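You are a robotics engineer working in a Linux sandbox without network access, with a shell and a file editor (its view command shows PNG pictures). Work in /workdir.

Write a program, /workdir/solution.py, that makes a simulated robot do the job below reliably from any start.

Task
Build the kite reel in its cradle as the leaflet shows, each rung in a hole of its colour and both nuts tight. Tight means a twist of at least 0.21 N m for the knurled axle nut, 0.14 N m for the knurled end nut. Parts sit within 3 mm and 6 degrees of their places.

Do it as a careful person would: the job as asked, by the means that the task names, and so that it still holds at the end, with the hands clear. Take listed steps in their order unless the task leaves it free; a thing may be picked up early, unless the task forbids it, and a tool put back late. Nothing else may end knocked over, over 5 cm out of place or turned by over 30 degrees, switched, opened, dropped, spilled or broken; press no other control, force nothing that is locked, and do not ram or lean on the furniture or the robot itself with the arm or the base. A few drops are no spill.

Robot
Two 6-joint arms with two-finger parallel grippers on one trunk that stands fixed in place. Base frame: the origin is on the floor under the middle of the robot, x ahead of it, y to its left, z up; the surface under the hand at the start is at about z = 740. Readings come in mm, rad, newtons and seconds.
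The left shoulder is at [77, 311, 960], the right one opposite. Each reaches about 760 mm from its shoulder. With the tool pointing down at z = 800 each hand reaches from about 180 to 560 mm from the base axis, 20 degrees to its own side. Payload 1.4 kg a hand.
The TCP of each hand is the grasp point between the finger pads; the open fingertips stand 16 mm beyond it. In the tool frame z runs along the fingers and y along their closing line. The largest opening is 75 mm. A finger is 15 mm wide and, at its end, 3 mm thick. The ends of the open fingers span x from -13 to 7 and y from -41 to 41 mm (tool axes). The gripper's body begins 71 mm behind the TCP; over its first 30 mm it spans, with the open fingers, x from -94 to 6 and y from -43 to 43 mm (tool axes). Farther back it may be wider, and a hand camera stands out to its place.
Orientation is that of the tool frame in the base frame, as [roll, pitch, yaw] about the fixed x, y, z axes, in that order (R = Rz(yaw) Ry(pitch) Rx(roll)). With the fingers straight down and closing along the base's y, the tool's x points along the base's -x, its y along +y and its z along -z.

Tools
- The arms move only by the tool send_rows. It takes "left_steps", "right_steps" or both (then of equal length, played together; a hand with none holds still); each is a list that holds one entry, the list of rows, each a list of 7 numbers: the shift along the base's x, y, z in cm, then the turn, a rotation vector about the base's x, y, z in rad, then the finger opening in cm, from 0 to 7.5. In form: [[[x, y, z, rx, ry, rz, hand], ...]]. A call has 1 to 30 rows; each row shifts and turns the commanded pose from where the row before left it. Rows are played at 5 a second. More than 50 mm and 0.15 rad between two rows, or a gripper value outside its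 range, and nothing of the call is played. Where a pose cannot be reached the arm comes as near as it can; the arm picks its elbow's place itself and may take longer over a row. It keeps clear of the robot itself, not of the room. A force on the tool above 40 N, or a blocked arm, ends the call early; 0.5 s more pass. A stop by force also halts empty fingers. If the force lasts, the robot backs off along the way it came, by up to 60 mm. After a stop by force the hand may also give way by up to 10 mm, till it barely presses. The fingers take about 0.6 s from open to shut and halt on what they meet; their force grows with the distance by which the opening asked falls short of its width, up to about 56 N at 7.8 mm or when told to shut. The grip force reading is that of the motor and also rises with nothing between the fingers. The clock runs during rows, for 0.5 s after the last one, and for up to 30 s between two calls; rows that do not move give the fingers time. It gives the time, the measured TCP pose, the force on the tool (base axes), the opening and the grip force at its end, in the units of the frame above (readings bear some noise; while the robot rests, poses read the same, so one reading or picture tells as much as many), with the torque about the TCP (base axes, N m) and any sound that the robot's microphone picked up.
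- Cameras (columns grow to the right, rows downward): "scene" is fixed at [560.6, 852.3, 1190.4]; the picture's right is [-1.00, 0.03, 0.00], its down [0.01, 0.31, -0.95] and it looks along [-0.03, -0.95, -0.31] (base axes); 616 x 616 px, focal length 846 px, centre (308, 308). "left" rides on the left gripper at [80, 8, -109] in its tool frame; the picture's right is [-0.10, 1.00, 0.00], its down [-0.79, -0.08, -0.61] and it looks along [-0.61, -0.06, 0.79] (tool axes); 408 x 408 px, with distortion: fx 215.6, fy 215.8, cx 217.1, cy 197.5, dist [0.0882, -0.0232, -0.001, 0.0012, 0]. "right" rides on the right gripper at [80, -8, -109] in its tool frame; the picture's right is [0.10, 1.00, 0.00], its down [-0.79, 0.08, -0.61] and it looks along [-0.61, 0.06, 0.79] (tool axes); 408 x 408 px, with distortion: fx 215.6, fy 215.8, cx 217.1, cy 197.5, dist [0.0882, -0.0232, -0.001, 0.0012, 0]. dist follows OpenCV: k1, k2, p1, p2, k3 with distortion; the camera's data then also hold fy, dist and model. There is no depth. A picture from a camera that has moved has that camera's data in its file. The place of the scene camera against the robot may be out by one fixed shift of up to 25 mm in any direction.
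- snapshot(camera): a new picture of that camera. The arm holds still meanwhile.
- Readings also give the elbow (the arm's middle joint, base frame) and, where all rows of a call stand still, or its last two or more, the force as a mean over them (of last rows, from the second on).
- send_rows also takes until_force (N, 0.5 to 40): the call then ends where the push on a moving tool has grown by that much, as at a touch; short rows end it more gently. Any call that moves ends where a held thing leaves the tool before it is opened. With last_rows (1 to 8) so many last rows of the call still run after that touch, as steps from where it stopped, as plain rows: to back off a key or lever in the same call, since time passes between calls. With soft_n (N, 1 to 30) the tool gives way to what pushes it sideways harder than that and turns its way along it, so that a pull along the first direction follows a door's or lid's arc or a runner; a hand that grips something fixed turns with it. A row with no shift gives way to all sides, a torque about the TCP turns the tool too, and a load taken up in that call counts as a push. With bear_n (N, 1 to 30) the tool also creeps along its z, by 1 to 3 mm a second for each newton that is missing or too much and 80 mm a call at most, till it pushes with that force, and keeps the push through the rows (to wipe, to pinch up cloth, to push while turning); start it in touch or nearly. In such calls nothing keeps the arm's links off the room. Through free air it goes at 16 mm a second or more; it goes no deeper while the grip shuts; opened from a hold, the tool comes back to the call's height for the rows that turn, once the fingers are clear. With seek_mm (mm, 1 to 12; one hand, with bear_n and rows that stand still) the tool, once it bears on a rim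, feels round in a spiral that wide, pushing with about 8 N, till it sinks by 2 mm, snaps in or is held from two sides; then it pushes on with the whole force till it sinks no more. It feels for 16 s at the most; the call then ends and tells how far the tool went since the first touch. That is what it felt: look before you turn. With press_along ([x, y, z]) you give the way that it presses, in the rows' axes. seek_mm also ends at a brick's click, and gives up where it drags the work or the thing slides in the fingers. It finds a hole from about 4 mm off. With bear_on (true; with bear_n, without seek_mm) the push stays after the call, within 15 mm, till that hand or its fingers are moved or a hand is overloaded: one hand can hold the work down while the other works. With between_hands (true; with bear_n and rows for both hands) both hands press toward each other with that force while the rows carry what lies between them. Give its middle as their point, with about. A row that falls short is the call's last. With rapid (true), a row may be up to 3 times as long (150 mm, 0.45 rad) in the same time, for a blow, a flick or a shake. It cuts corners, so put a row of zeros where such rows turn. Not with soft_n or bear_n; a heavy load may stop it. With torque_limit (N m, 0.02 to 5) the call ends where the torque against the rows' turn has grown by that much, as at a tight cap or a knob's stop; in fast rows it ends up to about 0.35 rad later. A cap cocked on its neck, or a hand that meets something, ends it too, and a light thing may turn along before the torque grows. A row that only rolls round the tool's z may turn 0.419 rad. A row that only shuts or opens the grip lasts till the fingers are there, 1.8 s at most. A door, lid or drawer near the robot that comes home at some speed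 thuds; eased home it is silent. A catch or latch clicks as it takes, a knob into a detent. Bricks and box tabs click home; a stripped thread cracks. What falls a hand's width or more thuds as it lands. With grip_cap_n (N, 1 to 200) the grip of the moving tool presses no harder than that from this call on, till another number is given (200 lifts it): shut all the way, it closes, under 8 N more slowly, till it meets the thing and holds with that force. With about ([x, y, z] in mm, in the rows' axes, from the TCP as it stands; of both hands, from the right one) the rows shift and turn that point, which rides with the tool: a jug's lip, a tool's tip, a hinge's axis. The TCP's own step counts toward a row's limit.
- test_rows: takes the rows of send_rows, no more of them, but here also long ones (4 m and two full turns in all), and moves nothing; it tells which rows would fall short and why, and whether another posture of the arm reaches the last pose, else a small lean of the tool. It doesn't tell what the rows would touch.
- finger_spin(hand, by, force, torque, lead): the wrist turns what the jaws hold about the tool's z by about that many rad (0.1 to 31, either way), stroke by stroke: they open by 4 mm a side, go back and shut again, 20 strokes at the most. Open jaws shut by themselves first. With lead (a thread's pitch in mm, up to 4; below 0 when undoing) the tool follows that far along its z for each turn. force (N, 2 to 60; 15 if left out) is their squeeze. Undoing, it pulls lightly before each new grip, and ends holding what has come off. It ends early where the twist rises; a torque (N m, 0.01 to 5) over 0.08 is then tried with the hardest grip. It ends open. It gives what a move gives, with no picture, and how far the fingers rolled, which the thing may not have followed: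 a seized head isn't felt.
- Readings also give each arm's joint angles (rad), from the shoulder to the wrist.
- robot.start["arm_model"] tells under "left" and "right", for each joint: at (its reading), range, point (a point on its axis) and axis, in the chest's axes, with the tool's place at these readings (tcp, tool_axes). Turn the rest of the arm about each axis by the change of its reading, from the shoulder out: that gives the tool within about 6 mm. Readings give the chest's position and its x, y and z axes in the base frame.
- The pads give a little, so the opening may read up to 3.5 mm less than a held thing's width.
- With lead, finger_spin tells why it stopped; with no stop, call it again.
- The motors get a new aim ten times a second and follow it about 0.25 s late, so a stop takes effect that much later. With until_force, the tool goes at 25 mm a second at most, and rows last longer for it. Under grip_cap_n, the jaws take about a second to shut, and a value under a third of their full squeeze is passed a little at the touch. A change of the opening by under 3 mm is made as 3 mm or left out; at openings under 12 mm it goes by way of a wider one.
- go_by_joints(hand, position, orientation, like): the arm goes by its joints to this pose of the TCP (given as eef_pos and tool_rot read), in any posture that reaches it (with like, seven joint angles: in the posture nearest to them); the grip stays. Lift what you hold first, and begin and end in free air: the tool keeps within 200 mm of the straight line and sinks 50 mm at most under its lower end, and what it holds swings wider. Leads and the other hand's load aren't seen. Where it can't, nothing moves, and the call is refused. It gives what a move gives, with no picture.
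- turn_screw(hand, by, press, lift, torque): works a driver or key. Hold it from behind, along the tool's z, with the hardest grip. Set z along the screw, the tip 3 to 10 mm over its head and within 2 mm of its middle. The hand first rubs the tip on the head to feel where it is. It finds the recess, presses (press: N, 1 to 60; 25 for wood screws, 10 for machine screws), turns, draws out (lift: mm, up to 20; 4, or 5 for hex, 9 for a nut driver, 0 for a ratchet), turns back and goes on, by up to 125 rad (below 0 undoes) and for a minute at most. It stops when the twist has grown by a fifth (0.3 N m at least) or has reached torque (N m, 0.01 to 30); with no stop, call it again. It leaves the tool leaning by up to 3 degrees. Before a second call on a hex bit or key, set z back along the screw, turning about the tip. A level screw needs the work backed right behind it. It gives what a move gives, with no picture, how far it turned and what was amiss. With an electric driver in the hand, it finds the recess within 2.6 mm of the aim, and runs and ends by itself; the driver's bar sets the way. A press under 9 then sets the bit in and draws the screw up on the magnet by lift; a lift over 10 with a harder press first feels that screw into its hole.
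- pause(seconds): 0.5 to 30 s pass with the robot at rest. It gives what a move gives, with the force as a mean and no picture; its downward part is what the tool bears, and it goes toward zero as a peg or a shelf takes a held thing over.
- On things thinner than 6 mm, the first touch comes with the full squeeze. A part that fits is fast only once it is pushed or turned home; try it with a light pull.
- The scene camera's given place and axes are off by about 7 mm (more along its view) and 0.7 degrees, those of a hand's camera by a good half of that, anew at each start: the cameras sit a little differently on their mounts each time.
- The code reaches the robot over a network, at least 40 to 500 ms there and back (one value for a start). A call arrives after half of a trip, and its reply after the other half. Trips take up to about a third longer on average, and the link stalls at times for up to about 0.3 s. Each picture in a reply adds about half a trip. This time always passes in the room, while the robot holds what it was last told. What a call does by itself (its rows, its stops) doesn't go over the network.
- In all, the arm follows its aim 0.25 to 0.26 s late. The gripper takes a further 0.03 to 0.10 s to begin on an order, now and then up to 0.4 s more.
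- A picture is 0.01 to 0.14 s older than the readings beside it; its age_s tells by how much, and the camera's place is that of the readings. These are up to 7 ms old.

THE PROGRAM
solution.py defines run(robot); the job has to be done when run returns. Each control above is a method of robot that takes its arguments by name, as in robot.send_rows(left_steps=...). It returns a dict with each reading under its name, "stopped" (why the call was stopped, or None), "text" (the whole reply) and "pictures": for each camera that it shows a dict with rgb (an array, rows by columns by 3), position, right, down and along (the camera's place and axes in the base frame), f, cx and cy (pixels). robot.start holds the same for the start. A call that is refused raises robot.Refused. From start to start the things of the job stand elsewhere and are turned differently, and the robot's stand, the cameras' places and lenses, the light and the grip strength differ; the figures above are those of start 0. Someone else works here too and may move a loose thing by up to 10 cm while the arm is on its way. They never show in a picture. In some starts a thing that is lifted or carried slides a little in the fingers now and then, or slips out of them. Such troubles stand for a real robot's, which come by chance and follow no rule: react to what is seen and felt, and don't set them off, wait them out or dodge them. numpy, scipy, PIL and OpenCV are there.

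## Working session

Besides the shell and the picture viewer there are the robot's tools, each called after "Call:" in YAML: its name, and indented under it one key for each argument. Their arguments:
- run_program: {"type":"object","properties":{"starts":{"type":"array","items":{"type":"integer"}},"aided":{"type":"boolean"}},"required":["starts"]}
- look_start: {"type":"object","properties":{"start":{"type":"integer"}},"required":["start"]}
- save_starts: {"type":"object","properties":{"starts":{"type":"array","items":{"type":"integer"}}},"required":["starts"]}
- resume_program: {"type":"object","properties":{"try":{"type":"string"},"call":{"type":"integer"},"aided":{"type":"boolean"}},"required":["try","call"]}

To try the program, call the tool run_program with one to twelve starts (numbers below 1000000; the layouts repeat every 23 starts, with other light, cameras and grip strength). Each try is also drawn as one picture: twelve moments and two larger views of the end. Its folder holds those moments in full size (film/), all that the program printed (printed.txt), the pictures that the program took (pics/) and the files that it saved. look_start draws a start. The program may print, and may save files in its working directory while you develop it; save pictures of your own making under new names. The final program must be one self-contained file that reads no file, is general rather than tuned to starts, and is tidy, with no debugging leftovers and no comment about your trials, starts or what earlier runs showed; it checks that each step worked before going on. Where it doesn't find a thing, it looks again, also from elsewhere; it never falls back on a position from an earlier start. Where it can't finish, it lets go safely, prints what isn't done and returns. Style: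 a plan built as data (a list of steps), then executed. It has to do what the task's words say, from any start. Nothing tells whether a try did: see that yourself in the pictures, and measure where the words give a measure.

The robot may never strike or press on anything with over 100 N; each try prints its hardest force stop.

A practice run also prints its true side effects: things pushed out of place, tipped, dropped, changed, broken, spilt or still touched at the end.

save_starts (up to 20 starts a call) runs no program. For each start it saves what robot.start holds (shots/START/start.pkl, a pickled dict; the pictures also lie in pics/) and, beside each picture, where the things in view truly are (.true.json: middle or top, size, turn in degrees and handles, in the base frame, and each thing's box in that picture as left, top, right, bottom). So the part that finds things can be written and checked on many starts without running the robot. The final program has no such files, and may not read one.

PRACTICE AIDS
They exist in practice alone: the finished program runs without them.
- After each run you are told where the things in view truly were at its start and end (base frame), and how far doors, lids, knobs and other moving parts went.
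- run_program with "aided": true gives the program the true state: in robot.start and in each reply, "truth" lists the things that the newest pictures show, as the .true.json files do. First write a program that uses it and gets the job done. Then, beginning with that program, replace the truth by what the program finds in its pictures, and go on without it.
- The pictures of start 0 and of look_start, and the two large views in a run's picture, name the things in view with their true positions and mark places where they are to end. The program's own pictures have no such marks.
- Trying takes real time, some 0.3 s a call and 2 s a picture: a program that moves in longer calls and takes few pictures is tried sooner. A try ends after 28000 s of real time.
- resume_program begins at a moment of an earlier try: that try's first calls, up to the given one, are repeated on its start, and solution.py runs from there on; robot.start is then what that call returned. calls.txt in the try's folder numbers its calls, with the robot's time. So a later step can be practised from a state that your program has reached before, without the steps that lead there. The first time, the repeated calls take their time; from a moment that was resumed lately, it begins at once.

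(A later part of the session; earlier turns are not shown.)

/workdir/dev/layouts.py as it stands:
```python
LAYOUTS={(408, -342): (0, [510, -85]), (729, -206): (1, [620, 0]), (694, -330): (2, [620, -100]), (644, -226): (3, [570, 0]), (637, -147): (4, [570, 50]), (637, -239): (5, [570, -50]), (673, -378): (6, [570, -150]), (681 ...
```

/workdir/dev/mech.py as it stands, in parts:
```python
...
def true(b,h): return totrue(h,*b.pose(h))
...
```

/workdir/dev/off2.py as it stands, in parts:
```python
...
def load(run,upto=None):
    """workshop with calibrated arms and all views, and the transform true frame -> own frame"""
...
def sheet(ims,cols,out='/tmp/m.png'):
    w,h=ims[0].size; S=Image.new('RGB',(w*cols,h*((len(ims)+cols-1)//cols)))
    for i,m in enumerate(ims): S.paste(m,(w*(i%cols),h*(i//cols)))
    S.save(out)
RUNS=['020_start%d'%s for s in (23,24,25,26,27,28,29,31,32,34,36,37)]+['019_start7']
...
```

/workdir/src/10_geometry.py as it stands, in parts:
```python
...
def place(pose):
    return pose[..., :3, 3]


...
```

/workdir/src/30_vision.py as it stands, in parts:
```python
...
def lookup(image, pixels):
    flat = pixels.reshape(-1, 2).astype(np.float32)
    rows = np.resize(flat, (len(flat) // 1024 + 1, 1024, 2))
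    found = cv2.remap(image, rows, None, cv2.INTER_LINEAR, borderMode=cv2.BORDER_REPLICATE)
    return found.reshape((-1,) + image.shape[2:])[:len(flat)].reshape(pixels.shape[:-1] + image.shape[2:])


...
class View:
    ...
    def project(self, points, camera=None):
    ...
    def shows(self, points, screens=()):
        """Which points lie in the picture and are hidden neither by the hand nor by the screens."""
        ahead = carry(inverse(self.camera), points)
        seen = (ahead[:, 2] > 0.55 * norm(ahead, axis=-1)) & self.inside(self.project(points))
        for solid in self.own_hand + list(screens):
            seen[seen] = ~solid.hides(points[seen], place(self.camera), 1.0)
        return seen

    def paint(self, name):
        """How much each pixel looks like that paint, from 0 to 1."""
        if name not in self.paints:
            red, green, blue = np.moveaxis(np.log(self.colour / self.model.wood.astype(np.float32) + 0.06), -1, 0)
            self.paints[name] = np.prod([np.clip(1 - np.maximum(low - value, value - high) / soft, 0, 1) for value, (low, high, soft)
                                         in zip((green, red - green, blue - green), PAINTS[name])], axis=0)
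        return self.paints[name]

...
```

```bash
cd /workdir && cat src/40_find.py src/50_arm.py src/60_survey.py
```

```text
# ----------------------------------------------------------------------------
# Finding parts
# ----------------------------------------------------------------------------
def tilt_of(pose):
    return np.arccos(np.clip(pose[2, 2], -1, 1))


def lowest(kind, pose):
    """How far a part reaches below its middle."""
    return kind.height / 2 * abs(pose[2, 2]) + kind.drums[0].radius * np.sin(tilt_of(pose))


def patches(view, kind, level):
    """For each patch of the kind's paint and size: where it lies on that level, and the way it stretches."""
    mask = cv2.morphologyEx((view.paint(kind.paint) > 0.5).astype(np.uint8), cv2.MORPH_OPEN, np.ones((3, 3), np.uint8))
    body, found = kind.drums[0], []
    sizes = np.array([np.pi * body.radius**2, 2 * body.radius * (body.high - body.low)])
    for contour in cv2.findContours(mask, cv2.RETR_LIST, cv2.CHAIN_APPROX_NONE)[0]:
        if 8 < len(contour) < 700:
            rim = view.on_level(contour[:, 0].astype(float), level)[:, :2]
            m = cv2.moments(cv2.convexHull(rim.astype(np.float32)))
            spot = np.array([m["m10"], m["m01"], level * m["m00"]]) / max(m["m00"], 1e-6)
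            steep = -unit(spot - place(view.camera))[2]
            if steep > 0.25 and 0.3 * sizes.min() < m["m00"] * steep < 1.6 * sizes.sum():
                found.append((*spot, 0.5 * np.arctan2(2 * m["mu11"], m["mu20"] - m["mu02"])))
    return found


def guesses(kind, views, level, wanted):
    """Spots at which most views show a patch, each with the way the patch stretches."""
    found = [(*patch, k) for k, view in enumerate(views) for patch in patches(view, kind, level) if wanted(np.array(patch[:3]))]
    found = np.array(found).reshape(-1, 5)
    near = norm(found[:, None, :2] - found[:, :2], axis=-1) < 6 + 0.1 * kind.height + 0.2 * kind.drums[0].radius
    while near.any():
        votes = np.array([len(set(found[row, 4])) for row in near])
        group = near[votes.argmax()].copy()
        if votes.max() < min(2, len(views) - 1):
            return
        yield found[group, :3].mean(0), np.angle(np.exp(2j * found[group, 3]).sum()) / 2
        near[group], near[:, group] = False, False


def best_views(views, kind, pose, screens, count):
    """Near views that show most of a part, taken from places well apart."""
    points = carry(pose, kind.skin[::max(1, len(kind.skin) // 24)])
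    rays = np.array([place(pose) - place(view.camera) for view in views])
    merit = np.array([view.shows(points, screens).mean() ** 2 for view in views]) * (1 - 2 * unit(rays)[:, 2]) / norm(rays, axis=1)
    chosen = []
    while len(chosen) < count and merit.max() > 3e-4:
        chosen.append(views[merit.argmax()])
        merit *= np.clip(norm(unit(rays) - unit(rays[merit.argmax()]), axis=1) / 0.4, 0, 1) ** 0.5
    return chosen


def agreement(subject):
    """The share of a fitted outline that found an edge, each view counting by the root of its points."""
    weight = np.sqrt(subject.support[:, 0])
    return weight @ subject.support[:, 1] / (weight.sum() + 1.5)


def turned_to_holes(pose, views):
    """The top cheek's pose, spun so that its holes lie on the darkest spots."""
    spins = pose @ turn(Z, rad(np.arange(0, 45, 1.5)))
    holes = carry(spins, HOLES - [0, 0, 2])
    light = sum(lookup(view.colour, view.project(holes)).sum((1, 2)) for view in views)
    return spins[light.argmin()]


def examine(kind, poses, views, screens, spread):
    """Fits a part from each of the poses; returns the best agreement and the part, or 0 and None."""
    views = best_views(views, kind, poses[0], screens, 4)
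    best = (0.0, None)
    for pose in poses if views else ():
        subject = Subject(kind.drums, turned_to_holes(pose, views) if kind is CHEEK else pose, spread, screens)
        fit_poses(views, [subject], anchored=False)
        best = max(best, (agreement(subject), Part(kind, subject.pose, views)), key=lambda entry: entry[0])
    return best


def bedded(part, levels):
    """The part, put exactly upright on one of the levels if it is nearly so."""
    foot = part.pose[2, 3] - part.kind.height / 2
    level = min(levels, key=lambda level: abs(level - foot))
    if tilt_of(part.pose) < rad(9) and abs(level - foot) < 4 + part.kind.height / 20:
        spin = np.arctan2(part.pose[1, 0], part.pose[0, 0])
        part.pose = shift(*place(part.pose)[:2], level + part.kind.height / 2) @ turn(Z, spin)
    return part


# ----------------------------------------------------------------------------
# Moving an arm
# ----------------------------------------------------------------------------
class Trouble(Exception):
    """A step did not go as it should."""


class Dropped(Trouble):
    """The held part has left the fingers."""


LINK_RADIUS = 42.0
ROOMY = 30.0
RANDOM = np.random.default_rng(0)


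def line(first, last, step):
    """Poses along the straight way between two, the first left out."""
    swing = rotation_between(first, last)
    count = int(np.ceil(max(norm(place(last) - place(first)), 200 * norm(swing), 1e-6) / step))
    share = np.arange(1, count + 1)[:, None] / count
    poses = shift(place(first) + share * (place(last) - place(first)))
    poses[:, :3, :3] = Rotation.from_rotvec(share * swing).as_matrix() @ first[:3, :3]
    return poses


class Arm:
    """One arm, in true coordinates. What it carries is its load, at the pose grasp in the tool frame."""

    def __init__(self, robot, hand):
        self.robot, self.hand, self.model = robot, hand, ArmModel(hand)
        self.load, self.grasp = None, None
        self.slack = np.zeros(6)
        self.note(robot.start)
        self.sync()
        self.opening = min(self.gap, 75.0)
        self.model.read_mount = inverse(self.read) @ camera_pose(robot.start["pictures"][hand])
        self.model.set(self.model.errors)

    def note(self, reply):
        self.read = shift(reply[self.hand + "_eef_pos"])
        self.read[:3, :3] = Rotation.from_euler("xyz", reply[self.hand + "_tool_rot"]).as_matrix()
        self.gap, self.squeeze = reply[self.hand + "_finger_gap"], reply[self.hand + "_finger_force"]
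        self.moment = np.array(reply[self.hand + "_moment"], float)

    @property
    def q(self):
        return self.model.true_joints(self.read) + self.slack

    @property
    def tool(self):
        return self.model.tool(self.q)

    @property
    def aimed(self):
        return self.model.tool(self.aim)

    def sync(self):
        """Takes the aim to be where the tool is; only right while it presses on nothing."""
        self.aim, self.read_aim = self.q, self.read

    def bearing(self, points):
        away = np.asarray(points)[..., :2] - place(self.model.base)[:2]
        return np.arctan2(away[..., 1], away[..., 0])

    def posture(self, swing, reach, height, tilt):
        """Joint angles with the tool in line with the arm, from the arm's base."""
        return joints(turn(Z, swing) @ shift(reach, 0, height) @ leaning(0, tilt))[0]

    def solids(self, gap=None):
        carried = self.load.solids(self.grasp) if self.load else []
        return hand_solids(self.hand, self.gap if gap is None else gap) + carried

    def bones(self, q):
        """Shoulder, elbow, forearm end and wrist."""
        frames = [self.model.base @ frame for frame in links(q)[:3]]
        return np.stack([0 * place(frames[0]) + place(self.model.base)] + [place(frame) for frame in frames], -2)

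    def points(self, q=None):
        """The arm as an obstacle to the other one."""
        q = self.q if q is None else q
        bones = self.bones(q)
        spine = np.vstack([np.linspace(a, b, 8) for a, b in zip(bones, bones[1:])])
        skin = (spine[:, None] + LINK_RADIUS * np.r_[np.eye(3), -np.eye(3)]).reshape(-1, 3)
        corners = [(solid.corners[:, None] + solid.corners).reshape(-1, 3) / 2 for solid in self.solids()]
        return np.vstack([skin, carry(self.model.tool(q), np.unique(np.vstack(corners).round(-1), axis=0))])

    def clearance(self, q, cloud, solids=None):
        """For each set of joint angles, the least room between the arm and the cloud or the bench."""
        solids = self.solids() if solids is None else solids
        q = np.atleast_2d(q)
        if len(q) > 200:
            return np.concatenate([self.clearance(part, cloud, solids) for part in np.array_split(q, 2)])
        tool = self.model.tool(q)
        corners = np.vstack([solid.corners for solid in solids])
        world = carry(tool, corners)
        room = np.minimum(world[..., 2].min(-1) - BENCH, ROOMY)
        near = cloud[((cloud > world.min((0, 1)) - ROOMY) & (cloud < world.max((0, 1)) + ROOMY)).all(-1)]
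        local = carry(inverse(tool), near)
        pose, point = np.nonzero(((local > corners.min(0) - ROOMY) & (local < corners.max(0) + ROOMY)).all(-1))
        local = local[pose, point]
        for solid in solids:
            np.minimum.at(room, pose, solid.distance(local))
        tall = cloud[cloud[:, 2] > BENCH + 75][::2]
        bones = self.bones(q)
        for a, b in zip(bones.swapaxes(0, 1)[1:], bones.swapaxes(0, 1)[2:]) if len(tall) else ():
            away, along = tall - a[:, None], (b - a)[:, None]
            share = np.clip((away * along).sum(-1, keepdims=True) / (along**2).sum(-1, keepdims=True), 0, 1)
            room = np.minimum(room, norm(away - share * along, axis=-1).min(-1) - LINK_RADIUS)
        return room

    def play(self, q, openings=None, hold=0, **options):
        """Sends the arm through these joint angles, from where it was last aimed."""
        q = np.reshape(q, (-1, 6))
        motor, swing, slack = q.copy(), self.aim[0], self.aim[0] - self.model.true_joints(self.read_aim)[0]
        for row in motor:
            if abs(row[0] - swing) > 0.3 * SWING_BACKLASH:
                swing, slack = row[0], -SWING_BACKLASH * np.sign(row[0] - swing)
            row[0] -= slack
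        reads = [self.read_aim, *self.model.read_tool(motor)]
        rows = []
        for a, b, opening in zip(reads, reads[1:], openings or [self.opening] * len(q)):
            step = np.r_[(place(b) - place(a)) / 10, rotation_between(a, b)]
            count = int(max(norm(step[:3]) / 4.5, norm(step[3:]) / 0.14)) + 1
            self.opening = opening
            rows += [np.r_[step / count, opening / 10].tolist()] * count
        rows += [[0.0] * 6 + [self.opening / 10]] * hold
        swing, before = self.q[0], self.q[0] - self.slack[0]
        for first in range(0, len(rows), 30):
            reply = self.robot.send_rows(**{self.hand + "_steps": [rows[first:first + 30]]}, **options)
            self.note(reply)
            if reply["stopped"]:
                break
        after = self.q[0] - self.slack[0]
        for angle in [a for a in motor[:, 0] if min(abs(a - before), abs(a - after)) > 2 * SWING_BACKLASH] + [after]:
            swing = np.clip(swing, angle - SWING_BACKLASH, angle + SWING_BACKLASH)
        self.slack = np.r_[swing - after, np.zeros(5)]
        self.aim, self.read_aim = q[-1] if len(q) else self.aim, reads[-1]
        if reply["stopped"]:
            self.sync()
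        if self.load and self.gap < 0.5 * self.load.kind.width:
            raise Dropped(f"the {self.load.kind.name} slipped out of the fingers")
        if reply["stopped"]:
            raise Trouble(f"the {self.hand} arm was stopped: {reply['stopped']}")

    def set_fingers(self, opening, **options):
        if opening != self.opening or options:
            self.opening = float(opening)
            self.play(np.empty((0, 6)), hold=1, **options)

    def slide(self, tool, step=12.0, hold=0):
        """A straight move of the aim."""
        q, possible = self.model.solve(line(self.aimed, tool, step), spare=0.0)
        if not possible[-1]:
            raise Trouble(f"the {self.hand} arm cannot reach that far")
        self.play(q, hold=hold)

    def settle(self, tool, step=12.0, within=1.0, tries=3):
        """A straight move through free air that ends where the tool is measured to be there."""
        for _ in range(tries):
            self.sync()
            self.slide(tool, step, hold=1)
            if norm((place(self.tool) - place(tool)) * [1, 1, 0.7]) < within:
                break
        self.sync()

    def retreats(self, q):
        """Postures nearer to the shoulder and higher than q, with the tool turned alike."""
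        back, up = (grid.ravel() for grid in np.meshgrid([0, 60, 140, 240], [0, 50, 120, 200, 280]))
        tools = shift(-back * np.cos(q[0]), -back * np.sin(q[0]), up) @ self.model.tool(q)
        vias, possible = self.model.solve(tools[1:])
        return vias[possible & (place(tools[1:])[:, 2] < BENCH + 380)]

    def between(self, a, b, step):
        """Joint angles from a to b, easing in and out."""
        length = max(norm(place(self.model.tool(a)) - place(self.model.tool(b))), 260 * np.abs(b - a).max())
        share = np.linspace(0, 1, int(1.4 * length / step) + 3)[1:, None]
        return a + (b - a) * share**2 * (3 - 2 * share)

    def route(self, goal, cloud, margin):
        """The shortest chain of postures to the goal that keeps the margin, or None."""
        ends = np.array([self.q, goal])
        vias = np.vstack([self.retreats(q) for q in ends] + [self.posture(q[0], 300, 90, 1.0)[None] for q in ends])
        nodes = np.vstack([ends, vias[self.clearance(vias, cloud) > 0.6 * margin]])
        spots, spare = place(self.model.tool(nodes)), self.clearance(ends, cloud)
        cost = 80 + norm(spots[:, None] - spots, axis=-1) + 120 * norm(nodes[:, None] - nodes, axis=-1)
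        checked = set()
        while True:
            total, before = dijkstra(cost, indices=1, return_predecessors=True)
            if np.isinf(total[0]):
                return None
            chain = [0]
            while chain[-1] != 1:
                chain.append(before[chain[-1]])
            fresh = [pair for pair in zip(chain, chain[1:]) if pair not in checked]
            if not fresh:
                return nodes[chain]
            i, j = fresh[0]
            q = self.between(nodes[i], nodes[j], 16)
            gone = norm(place(self.model.tool(q))[:, None] - spots[:2], axis=-1)
            if np.any(self.clearance(q, cloud) < np.minimum(margin, (spare - 1.5 + 0.15 * gone).min(-1))):
                cost[i, j] = cost[j, i] = np.inf
            checked |= {(i, j), (j, i)}

    def travel(self, goal, cloud, margin=20.0):
        chain = self.route(goal, cloud, margin)
        chain = self.route(goal, cloud, margin / 2.5) if chain is None else chain
        if chain is None:
            raise Trouble(f"the {self.hand} arm has no clear way")
        self.sync()
        step = 32.0 if self.load else 44.0
        self.play(np.vstack([self.between(a, b, step) for a, b in zip(chain, chain[1:])]), hold=2)
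        self.sync()

    def look(self):
        picture = self.robot.snapshot(camera=self.hand)["pictures"][self.hand]
        return View(picture, self.model, self.hand, self.gap, self.slack)

    def viewpoints(self, points, distance, elevation, azimuth, roll=0.0, count=3000):
        """Joint angles from which the camera sees all the points. Each range is (low, high)."""
        distance, elevation, azimuth, sway, dip, roll = (
            RANDOM.uniform(*span, count) for span in (distance, elevation, azimuth, (-0.7, 0.7), (0, 0.65), (-roll, roll)))
        ray = np.stack([np.cos(elevation) * np.cos(azimuth), np.cos(elevation) * np.sin(azimuth), -np.sin(elevation)], -1)
        tools = leaning(azimuth + sway, CAMERA_SQUINT + dip - elevation, roll)
        tools[:, :3, 3] = points.mean(0) - distance[:, None] * ray - place(tools @ self.model.mount)
        q, possible = self.model.solve(tools, spare=5.0)
        q, tools = q[possible], tools[possible]
        ahead = carry(inverse(tools @ self.model.mount), points)
        seen = (np.abs(ahead[..., :2]) < 0.72 * ahead[..., 2:]).all(-1)
        for solid in self.solids()[:3]:
            seen &= ~solid.hides(carry(inverse(tools), points), place(self.model.mount), 4.0)
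        return q[seen.all(-1)]


# ----------------------------------------------------------------------------
# Getting to know the arms and the bench
# ----------------------------------------------------------------------------
PARKED = (0.0, 230, 70, 0.3)
FACING_WALL = (0.0, 400, 150, 1.2)
# Postures to look over the bench from: inward swing, reach, height over the shoulder, tilt.
NEAR_LOOKS = [(0.0, 300, 80, 0.15), (0.25, 370, 80, 0.3), (0.5, 310, 80, 0.3)]
FAR_LOOKS = [(0.55, 480, 60, 0.45), (0.25, 490, 50, 0.42), (0.0, 470, 50, 0.36)]


class Workshop:
    """The two arms and all that is known about the bench."""

    def __init__(self, robot):
        self.arms = [Arm(robot, hand) for hand in ("right", "left")]
        self.disc = None
        self.views = []

    def other(self, arm):
        return self.arms[arm is self.arms[0]]

    def cloud(self, arm):
        reel = [] if self.disc is None else [carry(self.disc, REEL_POINTS)]
        return np.vstack([self.other(arm).points()] + reel)

    def strike(self, arm, posture):
        swing, *rest = posture
        arm.travel(arm.posture(-SIDE[arm.hand] * swing, *rest), self.cloud(arm))

    def park(self, arm):
        self.strike(arm, PARKED)

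    def ring_pixels(self, view):
        """Where the rings lie in a view, numbered as in the other views; None if they don't show."""
        seen = sight_disc(view)
        if seen is None:
            return None
        if self.disc is None:
            self.disc = shift(*place(seen)[:2], DISC_TOP) @ turn(Z, np.arctan2(seen[1, 0], seen[0, 0]))
        quarters = np.round(rotation_between(seen, self.disc)[2] / (np.pi / 2))
        return view.project(carry(seen @ turn(Z, quarters * np.pi / 2), HOLES))

    def calibrate_arm(self, arm):
        """Finds the arm's errors from its own fingertips and from the rings, coming nearer as they get known."""
        tips, rings = [], []

        def look():
            self.views.append(arm.look())
            pixels = self.ring_pixels(self.views[-1])
            rings.extend([] if pixels is None else [(self.views[-1], pixels)])

        def refit():
            while True:
                self.disc, off = calibrate(arm.model, self.disc, rings, tips, loose=arm is self.arms[0])
                if len(rings) <= 5 or off.max() < 0.4:
                    return
                del rings[off.argmax()]

        for swing in (0.0, 0.4, -0.3):
            self.strike(arm, (swing, *FACING_WALL[1:]))
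            for opening in (75, 36):
                arm.set_fingers(opening)
                view = arm.look()
                seen = sight_fingers(view)
                tips += [] if seen is None else [(view, *seen)]
            if len(tips) >= 2:
                break
        arm.set_fingers(0)
        for posture in NEAR_LOOKS + [(swing, 400, 110, 0.55) for swing in (0.3, 0.6, 0.9, 0.0)]:
            if posture in NEAR_LOOKS or not rings:
                self.strike(arm, posture)
                look()
        if not rings or not tips:
            raise Trouble(f"the {arm.hand} camera does not find the reel or its own fingers")
        for distance, margin in [((270, 340), 30)] * 2 + [((210, 280), 20)] * 3 + [((170, 230), 10)] * 8:
            if len(rings) >= 9 and margin == 10:
                break
            refit()
            bearing = arm.bearing(place(self.disc))
            q = arm.viewpoints(carry(self.disc, 1.2 * HOLES), distance, rad([25, 70]), bearing + rad([-45, 45]), roll=0.5)
            wide = self.cloud(arm) + [0, 0, margin]
            wide = np.vstack([wide + offset for offset in circle(margin, count=4)])
            q = q[:400][(arm.clearance(q[:400], wide) > 25) & (place(arm.model.tool(q[:400]))[:, 2] > BENCH + 125 + margin)]
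            if len(q):
                novelty = norm((q[:, None] - [view.q for view, _ in rings]) * [2, 1, 1, 1, 1, 0.7], axis=-1).min(-1)
                arm.travel(q[novelty.argmax()], wide)
                look()
        if len(rings) < 6:
            raise Trouble(f"the {arm.hand} camera sees the reel too poorly")
        refit()
        wood = carry(self.disc, circle(30))
        arm.model.wood = np.median(np.vstack([lookup(view.colour, view.project(wood)) for view, _ in rings]), axis=0)
        for posture in FAR_LOOKS:
            self.strike(arm, posture)
            self.views.append(arm.look())
        self.park(arm)
        for view in self.views:
            view.locate()
```

```bash
cd /workdir && cat dev/harness.py dev/r1.py dev/off2.py tools/build.sh; ls runs | tail -20
```

```text
# ---- dev harness (not part of the final program) ----
import pickle as _pk, time as _tm, traceback as _tb
class _Rec:
    def __init__(s, robot):
        s._r = robot; s.start = robot.start; s.Refused = robot.Refused; s.log = [('start', {}, robot.start)]; s.n = 0
    def __getattr__(s, name):
        def call(**kw):
            rep = getattr(s._r, name)(**kw); s.n += 1
            s.log.append((name, kw, {k: v for k, v in rep.items() if k != 'text' or rep.get('stopped') or 'icrophone' in v or 'ound' in v})); return rep
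        return call
def _save(rec, extra=None):
    _pk.dump(rec.log, open('log.pkl', 'wb'))
    if extra is not None: _pk.dump(extra, open('extra.pkl', 'wb'))
def run(robot):
    import os
    rec=_Rec(robot); t=_tm.process_time()
    w=Workshop(rec)
    try:
        for arm in w.arms: w.park(arm)
        for arm in w.arms: w.calibrate_arm(arm)
    except Exception: print(_tb.format_exc()[-600:])
    print('calls',rec.n,'cpu %.0f'%(_tm.process_time()-t),os.path.exists('/workdir/NOTES.md'))
    _save(rec,dict(disc=w.disc,errors={a.hand:a.model.errors for a in w.arms}))
import glob,pickle,sys,time,os
for f in sorted(glob.glob('/workdir/src/[0-9]*.py')): exec(compile(open(f).read(),f,'exec'))
exec(open('/workdir/dev/layouts.py').read())
np.set_printoptions(linewidth=200,suppress=True,precision=2)
from PIL import Image, ImageDraw
import json
class Fake:
    def __init__(s,start): s.start=start
def start_truth(start):
    lay=start%23; T={}
    for c in ['scene','left','right']:
        for t in json.load(open(f'/workdir/shots/{lay}/pics/000_{c}.true.json'))['things']: T[(t['name'],tuple(t['centre']))]=t
    return list(T.values())
def true_disc(start):
    lay=start%23; xy=[v[1] for v in LAYOUTS.values() if v[0]==lay][0]
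    return shift(xy[0],xy[1],DISC_TOP)@turn(Z,rad(-45) if lay==0 else 0)
def load(run,upto=None):
    """workshop with calibrated arms and all views, and the transform true frame -> own frame"""
    L=pickle.load(open(f'/workdir/runs/{run}/log.pkl','rb')); E=pickle.load(open(f'/workdir/runs/{run}/extra.pkl','rb'))
    w=Workshop(Fake(L[0][2])); w.disc=E['disc']; A={a.hand:a for a in w.arms}; w.log=L; w.start=int(run.split('start')[1])
    old=len(E['errors']['left'])==17; f='/tmp/recal_%s.pkl'%run
    if old and os.path.exists(f): E=pickle.load(open(f,'rb')); old=False; w.disc=E['disc']
    if not old:
        for h in A: A[h].model.set(E['errors'][h])
    for n,(name,kw,r) in enumerate(L[1:upto],1):
        if name=='snapshot':
            h=kw['camera']; v=View(r['pictures'][h],A[h].model,h,A[h].gap,E['slack'][n] if 'slack' in E else A[h].slack); v.rgb=r['pictures'][h]['rgb']; v.n=n; v.truth=r.get('truth'); w.views.append(v)
        elif 'left_eef_pos' in r:
            for a in w.arms:
                a.note(r)
                if a.hand+'_steps' in kw:
                    d=np.array(kw[a.hand+'_steps'][0]); T0=a.read.copy()
                    for row in d[::-1]:
                        T0[:3,3]-=row[:3]*10; T0[:3,:3]=Rotation.from_rotvec(-row[3:6]).as_matrix()@T0[:3,:3]; dq=(a.model.true_joints(a.read)-a.model.true_joints(T0))[0]
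                        if abs(dq)>0.004: a.slack=np.r_[-SWING_BACKLASH*np.sign(dq),np.zeros(5)]; break
    if old:
        for a in w.arms:
            V=[v for v in w.views if v.hand==a.hand]; tips=[(v,*sight_fingers(v)) for v in V if v.gap>20]; rings=[(v,p) for v in V[:-3] if v.gap<20 and (p:=w.ring_pixels(v)) is not None]
            w.disc,off=calibrate(a.model,w.disc,rings,tips,a is w.arms[0])
        for v in w.views: v.locate()
        pickle.dump(dict(disc=w.disc,errors={h:A[h].model.errors for h in A}),open(f,'wb'))
    for h in A:
        if 'wood' in E: A[h].model.wood=E['wood'][h]; continue
        P=carry(w.disc,circle(30)); A[h].model.wood=np.median(np.vstack([lookup(v.colour,v.project(P)) for v in w.views if v.hand==h and v.shows(P).all()]),axis=0)
    d=true_disc(w.start); d=d@turn(Z,np.round(rotation_between(d,w.disc)[2]/(np.pi/2))*np.pi/2)
    w.G=w.disc@inverse(d); w.truth=start_truth(w.start)
    for t in w.truth: t['at']=carry(w.G,np.array([t['centre']],float))[0]
    return w
def crop(v,centre,half,marks=(),size=300,label='',gamma=0.75):
    c=np.round(centre).astype(int); k=size/(2*half)
    im=Image.fromarray(v.rgb).crop((c[0]-half,c[1]-half,c[0]+half,c[1]+half)).resize((size,size),Image.BICUBIC).point(lambda x:int(255*(x/255)**gamma)); d=ImageDraw.Draw(im)
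    for P,col in marks:
        for p in (np.reshape(P,(-1,2))+0.5-c+half)*k: d.rectangle([p[0]-.6,p[1]-.6,p[0]+.6,p[1]+.6],fill=col)
    d.text((2,2),label,fill=(255,255,0)); return im
def sheet(ims,cols,out='/tmp/m.png'):
    w,h=ims[0].size; S=Image.new('RGB',(w*cols,h*((len(ims)+cols-1)//cols)))
    for i,m in enumerate(ims): S.paste(m,(w*(i%cols),h*(i//cols)))
    S.save(out)
RUNS=['020_start%d'%s for s in (23,24,25,26,27,28,29,31,32,34,36,37)]+['019_start7']
K={'red rung':RUNGS['red'],'green rung':RUNGS['green'],'top cheek':CHEEK,'hub tube':HUB,'steel washer':STEEL,'nylon washer':NYLON,'finger guard':GUARD,'rubber sleeve':SLEEVE,'knurled axle nut':AXLE_NUT,'knurled end nut':END_NUT}
#!/bin/sh
cd /workdir; cat src/[0-9]*.py > solution.py
for f in "$@"; do cat dev/$f.py >> solution.py; done
python -m pyflakes solution.py 2>/dev/null | grep -v 'imported but\|redefinition' ; python -c "compile(open('solution.py').read(),'s','exec')"; wc -l solution.py
012_start7
013_start7
014_start7
015_start7
016_start7
017_start7
018_start7
019_start7
020_start23
020_start24
020_start25
020_start26
020_start27
020_start28
020_start29
020_start31
020_start32
020_start34
020_start36
020_start37
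```

```bash
cd /workdir && cat dev/mech.py dev/layouts.py; ls; ls start0/pics
```

```text
D=np.radians
AX=np.array([570.,50,0])
def true(b,h): return totrue(h,*b.pose(h))
def tcp_for(axis_xy,z,head,ahead): return np.array([axis_xy[0]-ahead*np.cos(head),axis_xy[1]-ahead*np.sin(head),z])
def fine(b,h,p,R,tol=0.6,n=6):
    tmove(b,h,p,R)
    for i in range(n):
        e=p-true(b,h)[0]
        if np.linalg.norm(e[:2])<tol and abs(e[2])<1.5: break
        b.move(h,b.cmd[h][0]+0.7*e,b.cmd[h][1],verbose=False)
    return i
def shift(b,h,d,**kw):
    p,R=totrue(h,*b.cmd[h]); return tmove(b,h,p+np.array(d,float),R,**kw)
def grip(b,h,gap,**kw):
    return b.move(h,*b.cmd[h],gap=gap,verbose=False,**kw)
def head_to(h,xy): return np.arctan2(xy[1]-base(h)[1],xy[0]-base(h)[0])
def observe(b,h,target,dist=190,dh=0,el=15,up=22):
    head=head_to(h,target)+D(dh); cam=np.array(target,float)+dist*np.array([-np.cos(D(el))*np.cos(head),-np.cos(D(el))*np.sin(head),np.sin(D(el))])
    R=grip_rot(head,D(52.4+up-el)); tmove(b,h,cam-R@np.array([80,-8*SIDE[h],-109.]),R,gap=0)
def truth(b,cam,name,near=None):
    r=b.snap(cam); T=[t for t in r['truth'] if name in t['name']]
    if near is not None: T=sorted(T,key=lambda t:np.linalg.norm(np.array(t['centre'])[:2]-near[:2]))[:1]
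    print('   truth',[(t['name'],t['centre'],t['tilt'],t['yaw']) for t in T]); return T
def pick(b,h,xy,z,head,a,ahead,gap,cap=20,lift=40):
    R=grip_rot(head,D(a)); p=tcp_for(xy,z,head,ahead)
    tmove(b,h,p+[-20*np.cos(head),-20*np.sin(head),70],R,gap=gap); fine(b,h,p+[0,0,25],R); fine(b,h,p,R); rep(b,h,'at')
    grip(b,h,0,grip_cap_n=cap); rep(b,h,'shut')
    p1=true(b,h)[0]
    shift(b,h,[0,0,lift],step=8); rep(b,h,'lifted'); return p1
def hole(k): return AX[:2]+52*np.array([np.cos(D(k)),np.sin(D(k))])
def align(b,h,name,xy,off=(0,0)):
    for i in range(3):
        r=b.snap(h); T=sorted([t for t in r['truth'] if name in t['name']],key=lambda t:np.linalg.norm(np.array(t['centre'])-true(b,h)[0]))
        if not T: print('unseen'); return
        e=np.array(xy)[:2]+off-np.array(T[0]['centre'][:2])
        if np.linalg.norm(e)<1.1: break
        shift(b,h,[e[0],e[1],0])
    print('   aligned',T[0]['centre'],T[0]['tilt'],'err',(np.array(T[0]['centre'][:2])-np.array(xy)[:2]).round(1))
    return T[0]
def rung(b,h,src,zs,k,hd0,hd,a,off=(0,0),cap=25,ahead=2):
    src=np.array(src,float); R=grip_rot(D(hd),D(a))
    tmove(b,h,tcp_for(src,900,D(hd0),40),grip_rot(D(hd0),D(a)))
    pick(b,h,src,zs,D(hd0),a,ahead,30,cap=cap,lift=45)
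    tmove(b,h,tcp_for(src,915,D(hd0),0),grip_rot(D(hd0),D(a)))
    d=hole(k)-AX[:2]; lat=rz(D(hd))[:2,1]; side=np.sign(d@lat)
    tmove(b,h,tcp_for(hole(k)+side*lat*30,915,D(hd),50),R)
    tmove(b,h,tcp_for(hole(k),900,D(hd),ahead),R)
    fine(b,h,tcp_for(hole(k),851,D(hd),ahead),R); align(b,h,'rung',hole(k),off)
    for i in range(4):
        r=shift(b,h,[0,0,-5],step=2.5); p=true(b,h)[0]; print('   z %.1f lag %.1f'%(p[2],p[2]-totrue(h,*b.cmd[h])[0][2]),r[h+'_force'],end='')
    print(); truth(b,h,'rung',hole(k))
    grip(b,h,26); shift(b,h,[0,0,45],step=10); truth(b,h,'rung',hole(k))
    tmove(b,h,tcp_for(hole(k)+side*lat*30,915,D(hd),50),R)
def rung(b,h,src,zs,k,hd0,hd,a,cap=25,ahead=2):
    src=np.array(src,float); R=grip_rot(D(hd),D(a))
    tmove(b,h,tcp_for(src,915,D(hd0),50),grip_rot(D(hd0),D(a)),gap=30)
    R0=grip_rot(D(hd0),D(a)); p=tcp_for(src,zs,D(hd0),ahead)
    fine(b,h,p+[0,0,35],R0); fine(b,h,p,R0); grip(b,h,0,grip_cap_n=cap); shift(b,h,[0,0,45],step=8)
    tmove(b,h,tcp_for(src,915,D(hd0),0),R0)
    d=hole(k)-AX[:2]; lat=rz(D(hd))[:2,1]; side=np.sign(d@lat)
    tmove(b,h,tcp_for(hole(k)+side*lat*30,915,D(hd),50),R)
    tmove(b,h,tcp_for(hole(k),900,D(hd),ahead),R)
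    for t in range(4):
        fine(b,h,tcp_for(hole(k),850,D(hd),ahead),R); align(b,h,'rung',hole(k))
        for i in range(7):
            r=shift(b,h,[0,0,-3],step=3); p=true(b,h)[0]; lag=p[2]-totrue(h,*b.cmd[h])[0][2]
            if lag>5: break
        print('   try',t,'z %.1f lag %.1f'%(p[2],lag))
        if p[2]<839: break
    shift(b,h,[0,0,4]); grip(b,h,26); shift(b,h,[0,0,45],step=10); truth(b,h,'rung',hole(k))
    tmove(b,h,tcp_for(hole(k)+side*lat*30,915,D(hd),50),R)
def home(b,h): b.move(h, base(h)+[230,0,60], grip_rot(0,0.3),verbose=False)
def lag(b,h): return true(b,h)[0][2]-totrue(h,*b.cmd[h])[0][2]
def onto(b,h,name,xy,z,hd0,hd,a,ahead,gap,foot,cap=30,bottom=800,off=(0,0)):
    """foot: z of the part's underside at the pick"""
    xy=np.array(xy,float); R0=grip_rot(D(hd0),D(a)); R=grip_rot(D(hd),D(a))
    tmove(b,h,tcp_for(xy,900,D(hd0),60),R0,gap=gap); p=tcp_for(xy,z,D(hd0),ahead)
    fine(b,h,p+[0,0,30],R0); fine(b,h,p,R0); b.snap(h,'pre'); grip(b,h,0,grip_cap_n=cap); rep(b,h,'shut'); up=true(b,h)[0][2]-foot
    shift(b,h,[0,0,30],step=6); truth(b,h,name)
    tmove(b,h,tcp_for(xy,900,D(hd0),30),R0)
    tmove(b,h,tcp_for((xy+AX[:2])/2,1010+up,D(hd0),60),R0)
    fine(b,h,tcp_for(AX,1000+up,D(hd),ahead),R); fine(b,h,tcp_for(AX,990+up,D(hd),ahead),R); align(b,h,name,AX,off); b.snap('scene')
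    return up
def lower(b,h,up,zs,maxlag=6):
    out=[]
    for z in zs:
        c=totrue(h,*b.cmd[h])[0][2]; shift(b,h,[0,0,z+up-c],step=6); l=lag(b,h); out.append('%.0f:%.1f'%(true(b,h)[0][2]-up,l))
        if l>maxlag: break
    print('   lower',' '.join(out))
def leave(b,h,hd,gap):
    grip(b,h,gap); shift(b,h,[-12*np.cos(D(hd)),-12*np.sin(D(hd)),12],step=6); shift(b,h,[-70*np.cos(D(hd)),-70*np.sin(D(hd)),20])
def stroke(b,h,z,h0,h1,a,ahead,**kw):
    n=int(np.ceil(abs(h1-h0)/7.5)); rows=[]; p0,R0=b.cmd[h]; z0,z1=z
    for i in range(1,n+1):
        hd=D(h0+(h1-h0)*i/n); p,R=toread(h,tcp_for(AX,z0+(z1-z0)*i/n,hd,ahead),grip_rot(hd,D(a)))
        rows.append([float(x) for x in list((p-p0)/10)+list(Rot.from_matrix(R@R0.T).as_rotvec())+[b.gap[h]/10]]); p0,R0=p,R
    r=b.r.send_rows(**{h+'_steps':[rows]},**kw); b.note(r,'move'); b.cmd[h]=(p0,R0); b.log[-1][1]['cmd']=(h,p0,R0)
    if r['stopped']: b.cmd[h]=b.pose(h)
    return r
LAYOUTS={(408, -342): (0, [510, -85]), (729, -206): (1, [620, 0]), (694, -330): (2, [620, -100]), (644, -226): (3, [570, 0]), (637, -147): (4, [570, 50]), (637, -239): (5, [570, -50]), (673, -378): (6, [570, -150]), (681, -154): (7, [570, 50]), (666, -171): (8, [570, 50]), (646, -274): (9, [570, -50]), (707, -251): (10, [620, 0]), (709, -192): (11, [620, 50]), (681, -274): (12, [570, 0]), (684, -212): (13, [570, 0]), (695, -236): (14, [620, 0]), (757, -238): (15, [620, 0]), (680, -191): (16, [570, 50]), (704, -313): (17, [620, -100]), (700, -305): (18, [620, -100]), (642, -232): (19, [570, 0]), (680, -216): (20, [620, 0]), (658, -314): (21, [570, -100]), (690, -195): (22, [570, 50])}
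dev
pics
runs
shots
solution.py
src
start0
tools
000_left.json
000_left.png
000_right.json
000_right.png
000_scene.json
000_scene.png
```

View /workdir/start0/pics/000_scene.png

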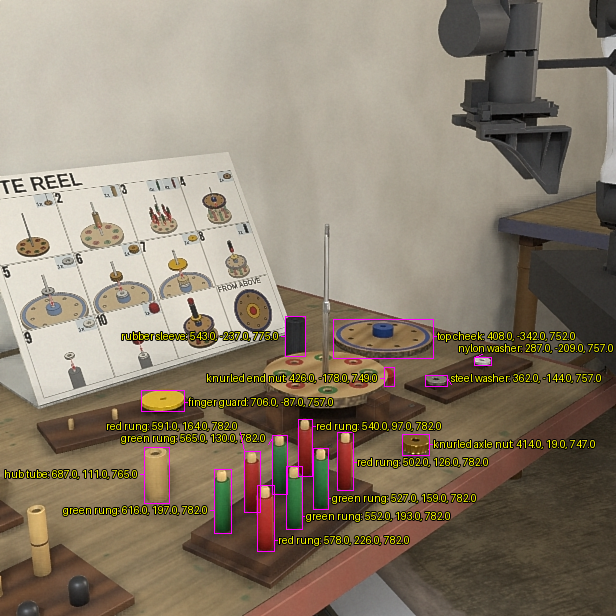

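```bash
cd /workdir; cat tools/tab.py; python - <<'E'
import json
for lay in range(23):
    T={}
    for c in ['scene','left','right']:
        for t in json.load(open(f'/workdir/shots/{lay}/pics/000_{c}.true.json'))['things']: T[(t['name'],tuple(t['centre']))]=t
    if lay==1:
        for t in T.values(): print(t)
E
```

```text
import json,pickle,numpy as np,sys
for s in range(int(sys.argv[1]),int(sys.argv[2])):
    T={}
    for c in ['scene','left','right']:
        for t in json.load(open(f'shots/{s}/pics/000_{c}.true.json'))['things']:
            T[(t['name'],tuple(t['centre']))]=t
    d=pickle.load(open(f'shots/{s}/start.pkl','rb'))
    print('==',s,'L',d['left_eef_pos'],'R',d['right_eef_pos'],'cam',d['pictures']['scene']['position'],d['pictures']['scene']['f'], 'chest',d['chest position'])
    r=[t for t in T.values() if 'rung' in t['name']]
    print('  rungs',len(r),np.mean([t['centre'] for t in r],0).round(),r[0]['yaw'],r[0]['size'], end=' ')
    for t in T.values():
        if 'rung' not in t['name']:
            print('|',t['name'].replace('knurled ',''),[int(x) for x in t['centre']],('TILT%d'%t['tilt'] if t['tilt'] else ''),end='')
    print()
{'name': 'red rung', 'centre': [487.0, 267.0, 782.0], 'size': [14.0, 14.0, 67.0], 'yaw': -84.0, 'tilt': 0, 'foot_top_z': [748.0, 815.0], 'box': [343, 212, 363, 236]}
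{'name': 'green rung', 'centre': [492.0, 225.0, 782.0], 'size': [14.0, 14.0, 67.0], 'yaw': -84.0, 'tilt': 0, 'foot_top_z': [748.0, 815.0], 'box': [322, 212, 340, 236]}
{'name': 'red rung', 'centre': [501.0, 141.0, 782.0], 'size': [14.0, 14.0, 67.0], 'yaw': -84.0, 'tilt': 0, 'foot_top_z': [748.0, 815.0]}
{'name': 'green rung', 'centre': [544.0, 188.0, 782.0], 'size': [14.0, 14.0, 67.0], 'yaw': -84.0, 'tilt': 0, 'foot_top_z': [748.0, 815.0]}
{'name': 'red rung', 'centre': [539.0, 230.0, 782.0], 'size': [14.0, 14.0, 67.0], 'yaw': -84.0, 'tilt': 0, 'foot_top_z': [748.0, 815.0]}
{'name': 'green rung', 'centre': [496.0, 183.0, 782.0], 'size': [14.0, 14.0, 67.0], 'yaw': -84.0, 'tilt': 0, 'foot_top_z': [748.0, 815.0]}
{'name': 'red rung', 'centre': [548.0, 146.0, 782.0], 'size': [14.0, 14.0, 67.0], 'yaw': -84.0, 'tilt': 0, 'foot_top_z': [748.0, 815.0]}
{'name': 'green rung', 'centre': [535.0, 272.0, 782.0], 'size': [14.0, 14.0, 67.0], 'yaw': -84.0, 'tilt': 0, 'foot_top_z': [748.0, 815.0], 'box': [339, 227, 354, 252]}
{'name': 'top cheek', 'centre': [729.0, -206.0, 752.0], 'size': [150.0, 150.0, 23.0], 'yaw': -176.0, 'tilt': 0, 'foot_top_z': [740.0, 763.0], 'box': [147, 251, 168, 277]}
{'name': 'hub tube', 'centre': [522.0, 349.0, 765.0], 'size': [21.0, 21.0, 50.0], 'yaw': -115.0, 'tilt': 0, 'foot_top_z': [740.0, 790.0], 'box': [368, 219, 393, 243]}
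{'name': 'steel washer', 'centre': [559.0, -148.0, 757.0], 'size': [27.0, 27.0, 4.0], 'yaw': -106.0, 'tilt': 0, 'foot_top_z': [755.0, 759.0], 'box': [155, 223, 160, 232]}
{'name': 'finger guard', 'centre': [702.0, 149.0, 757.0], 'size': [51.0, 51.0, 5.0], 'yaw': -79.0, 'tilt': 0, 'foot_top_z': [755.0, 760.0], 'box': [260, 264, 271, 276]}
{'name': 'rubber sleeve', 'centre': [622.0, 340.0, 775.0], 'size': [27.0, 27.0, 70.0], 'yaw': 38.0, 'tilt': 0, 'foot_top_z': [740.0, 810.0], 'box': [352, 247, 365, 263]}
{'name': 'nylon washer', 'centre': [531.0, -244.0, 757.0], 'size': [21.0, 21.0, 4.0], 'yaw': -106.0, 'tilt': 0, 'foot_top_z': [755.0, 759.0]}
{'name': 'knurled axle nut', 'centre': [741.0, -347.0, 747.0], 'size': [29.0, 29.0, 14.0], 'yaw': -50.0, 'tilt': 0, 'foot_top_z': [740.0, 754.0]}
{'name': 'knurled end nut', 'centre': [452.0, -10.0, 749.0], 'size': [27.0, 27.0, 19.0], 'yaw': -11.0, 'tilt': 0, 'foot_top_z': [740.0, 759.0], 'box': [211, 183, 224, 198]}
```

```bash
cd /workdir && cat > /tmp/t.py <<'E'
import json,numpy as np
exec(open('/workdir/dev/layouts.py').read())
cr={v[0]:v[1] for v in LAYOUTS.values()}
S={'top cheek':'ck','hub tube':'hub','steel washer':'st','finger guard':'gd','rubber sleeve':'sl','nylon washer':'ny','knurled axle nut':'an','knurled end nut':'en'}
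for lay in range(23):
    T={}
    for c in ['scene','left','right']:
        for t in json.load(open(f'/workdir/shots/{lay}/pics/000_{c}.true.json'))['things']: T[(t['name'],tuple(t['centre']))]=t
    r=[t for t in T.values() if 'rung' in t['name']]
    s='%2d cr%s rk%s/%d'%(lay,tuple(cr[lay]),tuple(np.mean([t['centre'][:2] for t in r],0).round().astype(int).tolist()),r[0]['yaw'])
    for n,k in S.items():
        for t in T.values():
            if t['name']==n:
                c=t['centre']; rr=min(np.hypot(c[0]-60,c[1]-300),np.hypot(c[0]-60,c[1]+300))
                s+=' %s%d,%d%s%s'%(k,c[0],c[1],'*%d'%rr if rr>680 else '','T%d'%t['tilt'] if t['tilt'] else '')
    print(s.replace(', ',','))
E
python /tmp/t.py
```

```text
 0 cr(510,-85) rk(559,162)/-127 ck408,-342 hub687,111 st362,-144 gd706,-87*680 sl543,-237 ny287,-209 an414,19 en426,-178
 1 cr(620,0) rk(518,206)/-84 ck729,-206 hub522,349 st559,-148 gd702,149 sl622,340 ny531,-244 an741,-347*682 en452,-10
 2 cr(620,-100) rk(505,96)/-116 ck694,-330 hub617,225 st510,-257 gd753,61*733 sl750,-96*719 ny526,-356 an452,-87 en478,-172
 3 cr(570,0) rk(507,213)/-88 ck644,-226 hub579,343 st462,-168 gd686,147 sl401,278 ny471,-267 an706,36*697 en434,-43
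 4 cr(570,50) rk(448,249)/-106 ck637,-147 hub702,28*697 st432,-111 gd703,226 sl386,391 ny434,-211 an748,-43*734 en515,-265
 5 cr(570,-50) rk(498,158)/-88 ck637,-239 hub721,182 st427,-212 gd625,96 sl701,271 ny417,-311 an461,-82 en526,-353
 6 cr(570,-150) rk(496,97)/-83 ck673,-378 hub700,-16*700 st489,-286 gd632,39 sl422,-197 ny495,-386 an451,-331T40 en398,-265
 7 cr(570,50) rk(464,286)/-102 ck681,-154 hub712,125 st481,-115 gd625,255 sl758,342*699 ny477,-215 an561,-264 en377,-191
 8 cr(570,50) rk(470,292)/-98 ck666,-171 hub748,316*688 st404,-106 gd648,209 sl731,130*692 ny413,-205 an410,78 en502,-112
 9 cr(570,-50) rk(516,166)/-89 ck646,-274 hub396,273 st487,-208 gd626,121 sl802,204*748 ny489,-308 an408,-125 en506,-374
10 cr(620,0) rk(510,204)/-80 ck707,-251 hub768,139*726 st550,-153 gd653,154 sl615,344 ny546,-253 an453,-213 en575,-289
11 cr(620,50) rk(550,293)/-111 ck709,-192 hub721,265 st526,-82 gd740,197*687 sl471,93 ny502,-179 an749,-50*732 en468,-136T25
12 cr(570,0) rk(480,251)/-100 ck681,-274 hub572,163 st436,-127 gd661,187 sl582,306 ny472,-220 an392,-12 en455,84
13 cr(570,0) rk(504,260)/-86 ck684,-212 hub725,129*686 st514,-166 gd647,202 sl737,77*712 ny501,-265 an421,-36 en389,-163
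14 cr(620,0) rk(503,204)/-85 ck695,-236 hub663,344 st483,-121 gd771,157*725 sl745,-107*711 ny500,-219 an595,-119 en540,-293T28
15 cr(620,0) rk(536,232)/-106 ck757,-238*699 hub432,203 st512,-134 gd667,156 sl663,337 ny489,-231 an449,-5 en606,-215
16 cr(570,50) rk(514,297)/-90 ck680,-191 hub727,159*681 st513,-97 gd626,216 sl425,318 ny521,-197 an405,26 en417,-163
17 cr(620,-100) rk(515,125)/-101 ck704,-313 hub625,91 st509,-265 gd751,50*734 sl622,26 ny492,-364 an764,-73*739 en466,-179
18 cr(620,-100) rk(504,113)/-105 ck700,-305 hub762,197*709 st470,-157 gd679,62 sl622,239 ny473,-257 an430,-19 en546,-247
19 cr(570,0) rk(485,260)/-113 ck642,-232 hub731,274 st485,-145 gd640,166 sl698,19*697 ny485,-245 an438,-64 en438,-151T21
20 cr(620,0) rk(556,210)/-96 ck680,-216 hub669,213 st544,-128 gd795,166*747 sl467,165 ny533,-227 an454,-242 en500,-304T26
21 cr(570,-100) rk(501,115)/-107 ck658,-314 hub729,-115*694 st486,-257 gd638,67 sl725,185 ny483,-357 an423,-107 en541,-210
22 cr(570,50) rk(451,270)/-84 ck690,-195 hub730,134*690 st500,-89 gd623,267 sl709,337 ny499,-189 an618,-76 en412,-196
```

```bash
cd /workdir && cat > /tmp/o.py <<'E'
exec(open('/workdir/dev/off2.py').read())
ims=[]
for run in RUNS[:8]:
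    w=load(run); t0=time.time()
    c=place(w.disc)
    gx,gy=np.meshgrid(np.arange(200,950,4.0),np.arange(-520,760,4.0),indexing='ij')
    P=np.stack([gx,gy,0*gx+748],-1).reshape(-1,3)
    acc=np.zeros(len(P)); W=np.zeros(len(P)); col=np.zeros((len(P),3))
    for v in w.views:
        s=v.shows(P); ray=P[s]-place(v.camera); d=norm(ray,axis=1); wt=(-ray[:,2]/d)**3/d**2
        px=v.project(P[s]); acc[s]+=wt*lookup(v.paint('board'),px); W[s]+=wt; col[s]+=wt[:,None]*lookup(v.colour,px)*USUAL_WOOD/v.model.wood
    m=(acc/np.maximum(W,1e-12)).reshape(gx.shape); col=(col/np.maximum(W,1e-12)[:,None]).reshape(gx.shape+(3,))
    print(run,time.time()-t0)
    a=np.vstack([np.clip(col*1.5,0,255),np.repeat(m[...,None],3,-1)*255]).astype(np.uint8)[::-1,::-1]
    ims.append(Image.fromarray(a).resize((400,470)))
sheet(ims,4)
E
python /tmp/o.py
```

```text
020_start23 1.2840335369110107
020_start24 1.2449545860290527
020_start25 1.1845457553863525
020_start26 1.2340314388275146
020_start27 1.2291548252105713
020_start28 1.186176061630249
020_start29 1.1919724941253662
020_start31 0.8065164089202881
```

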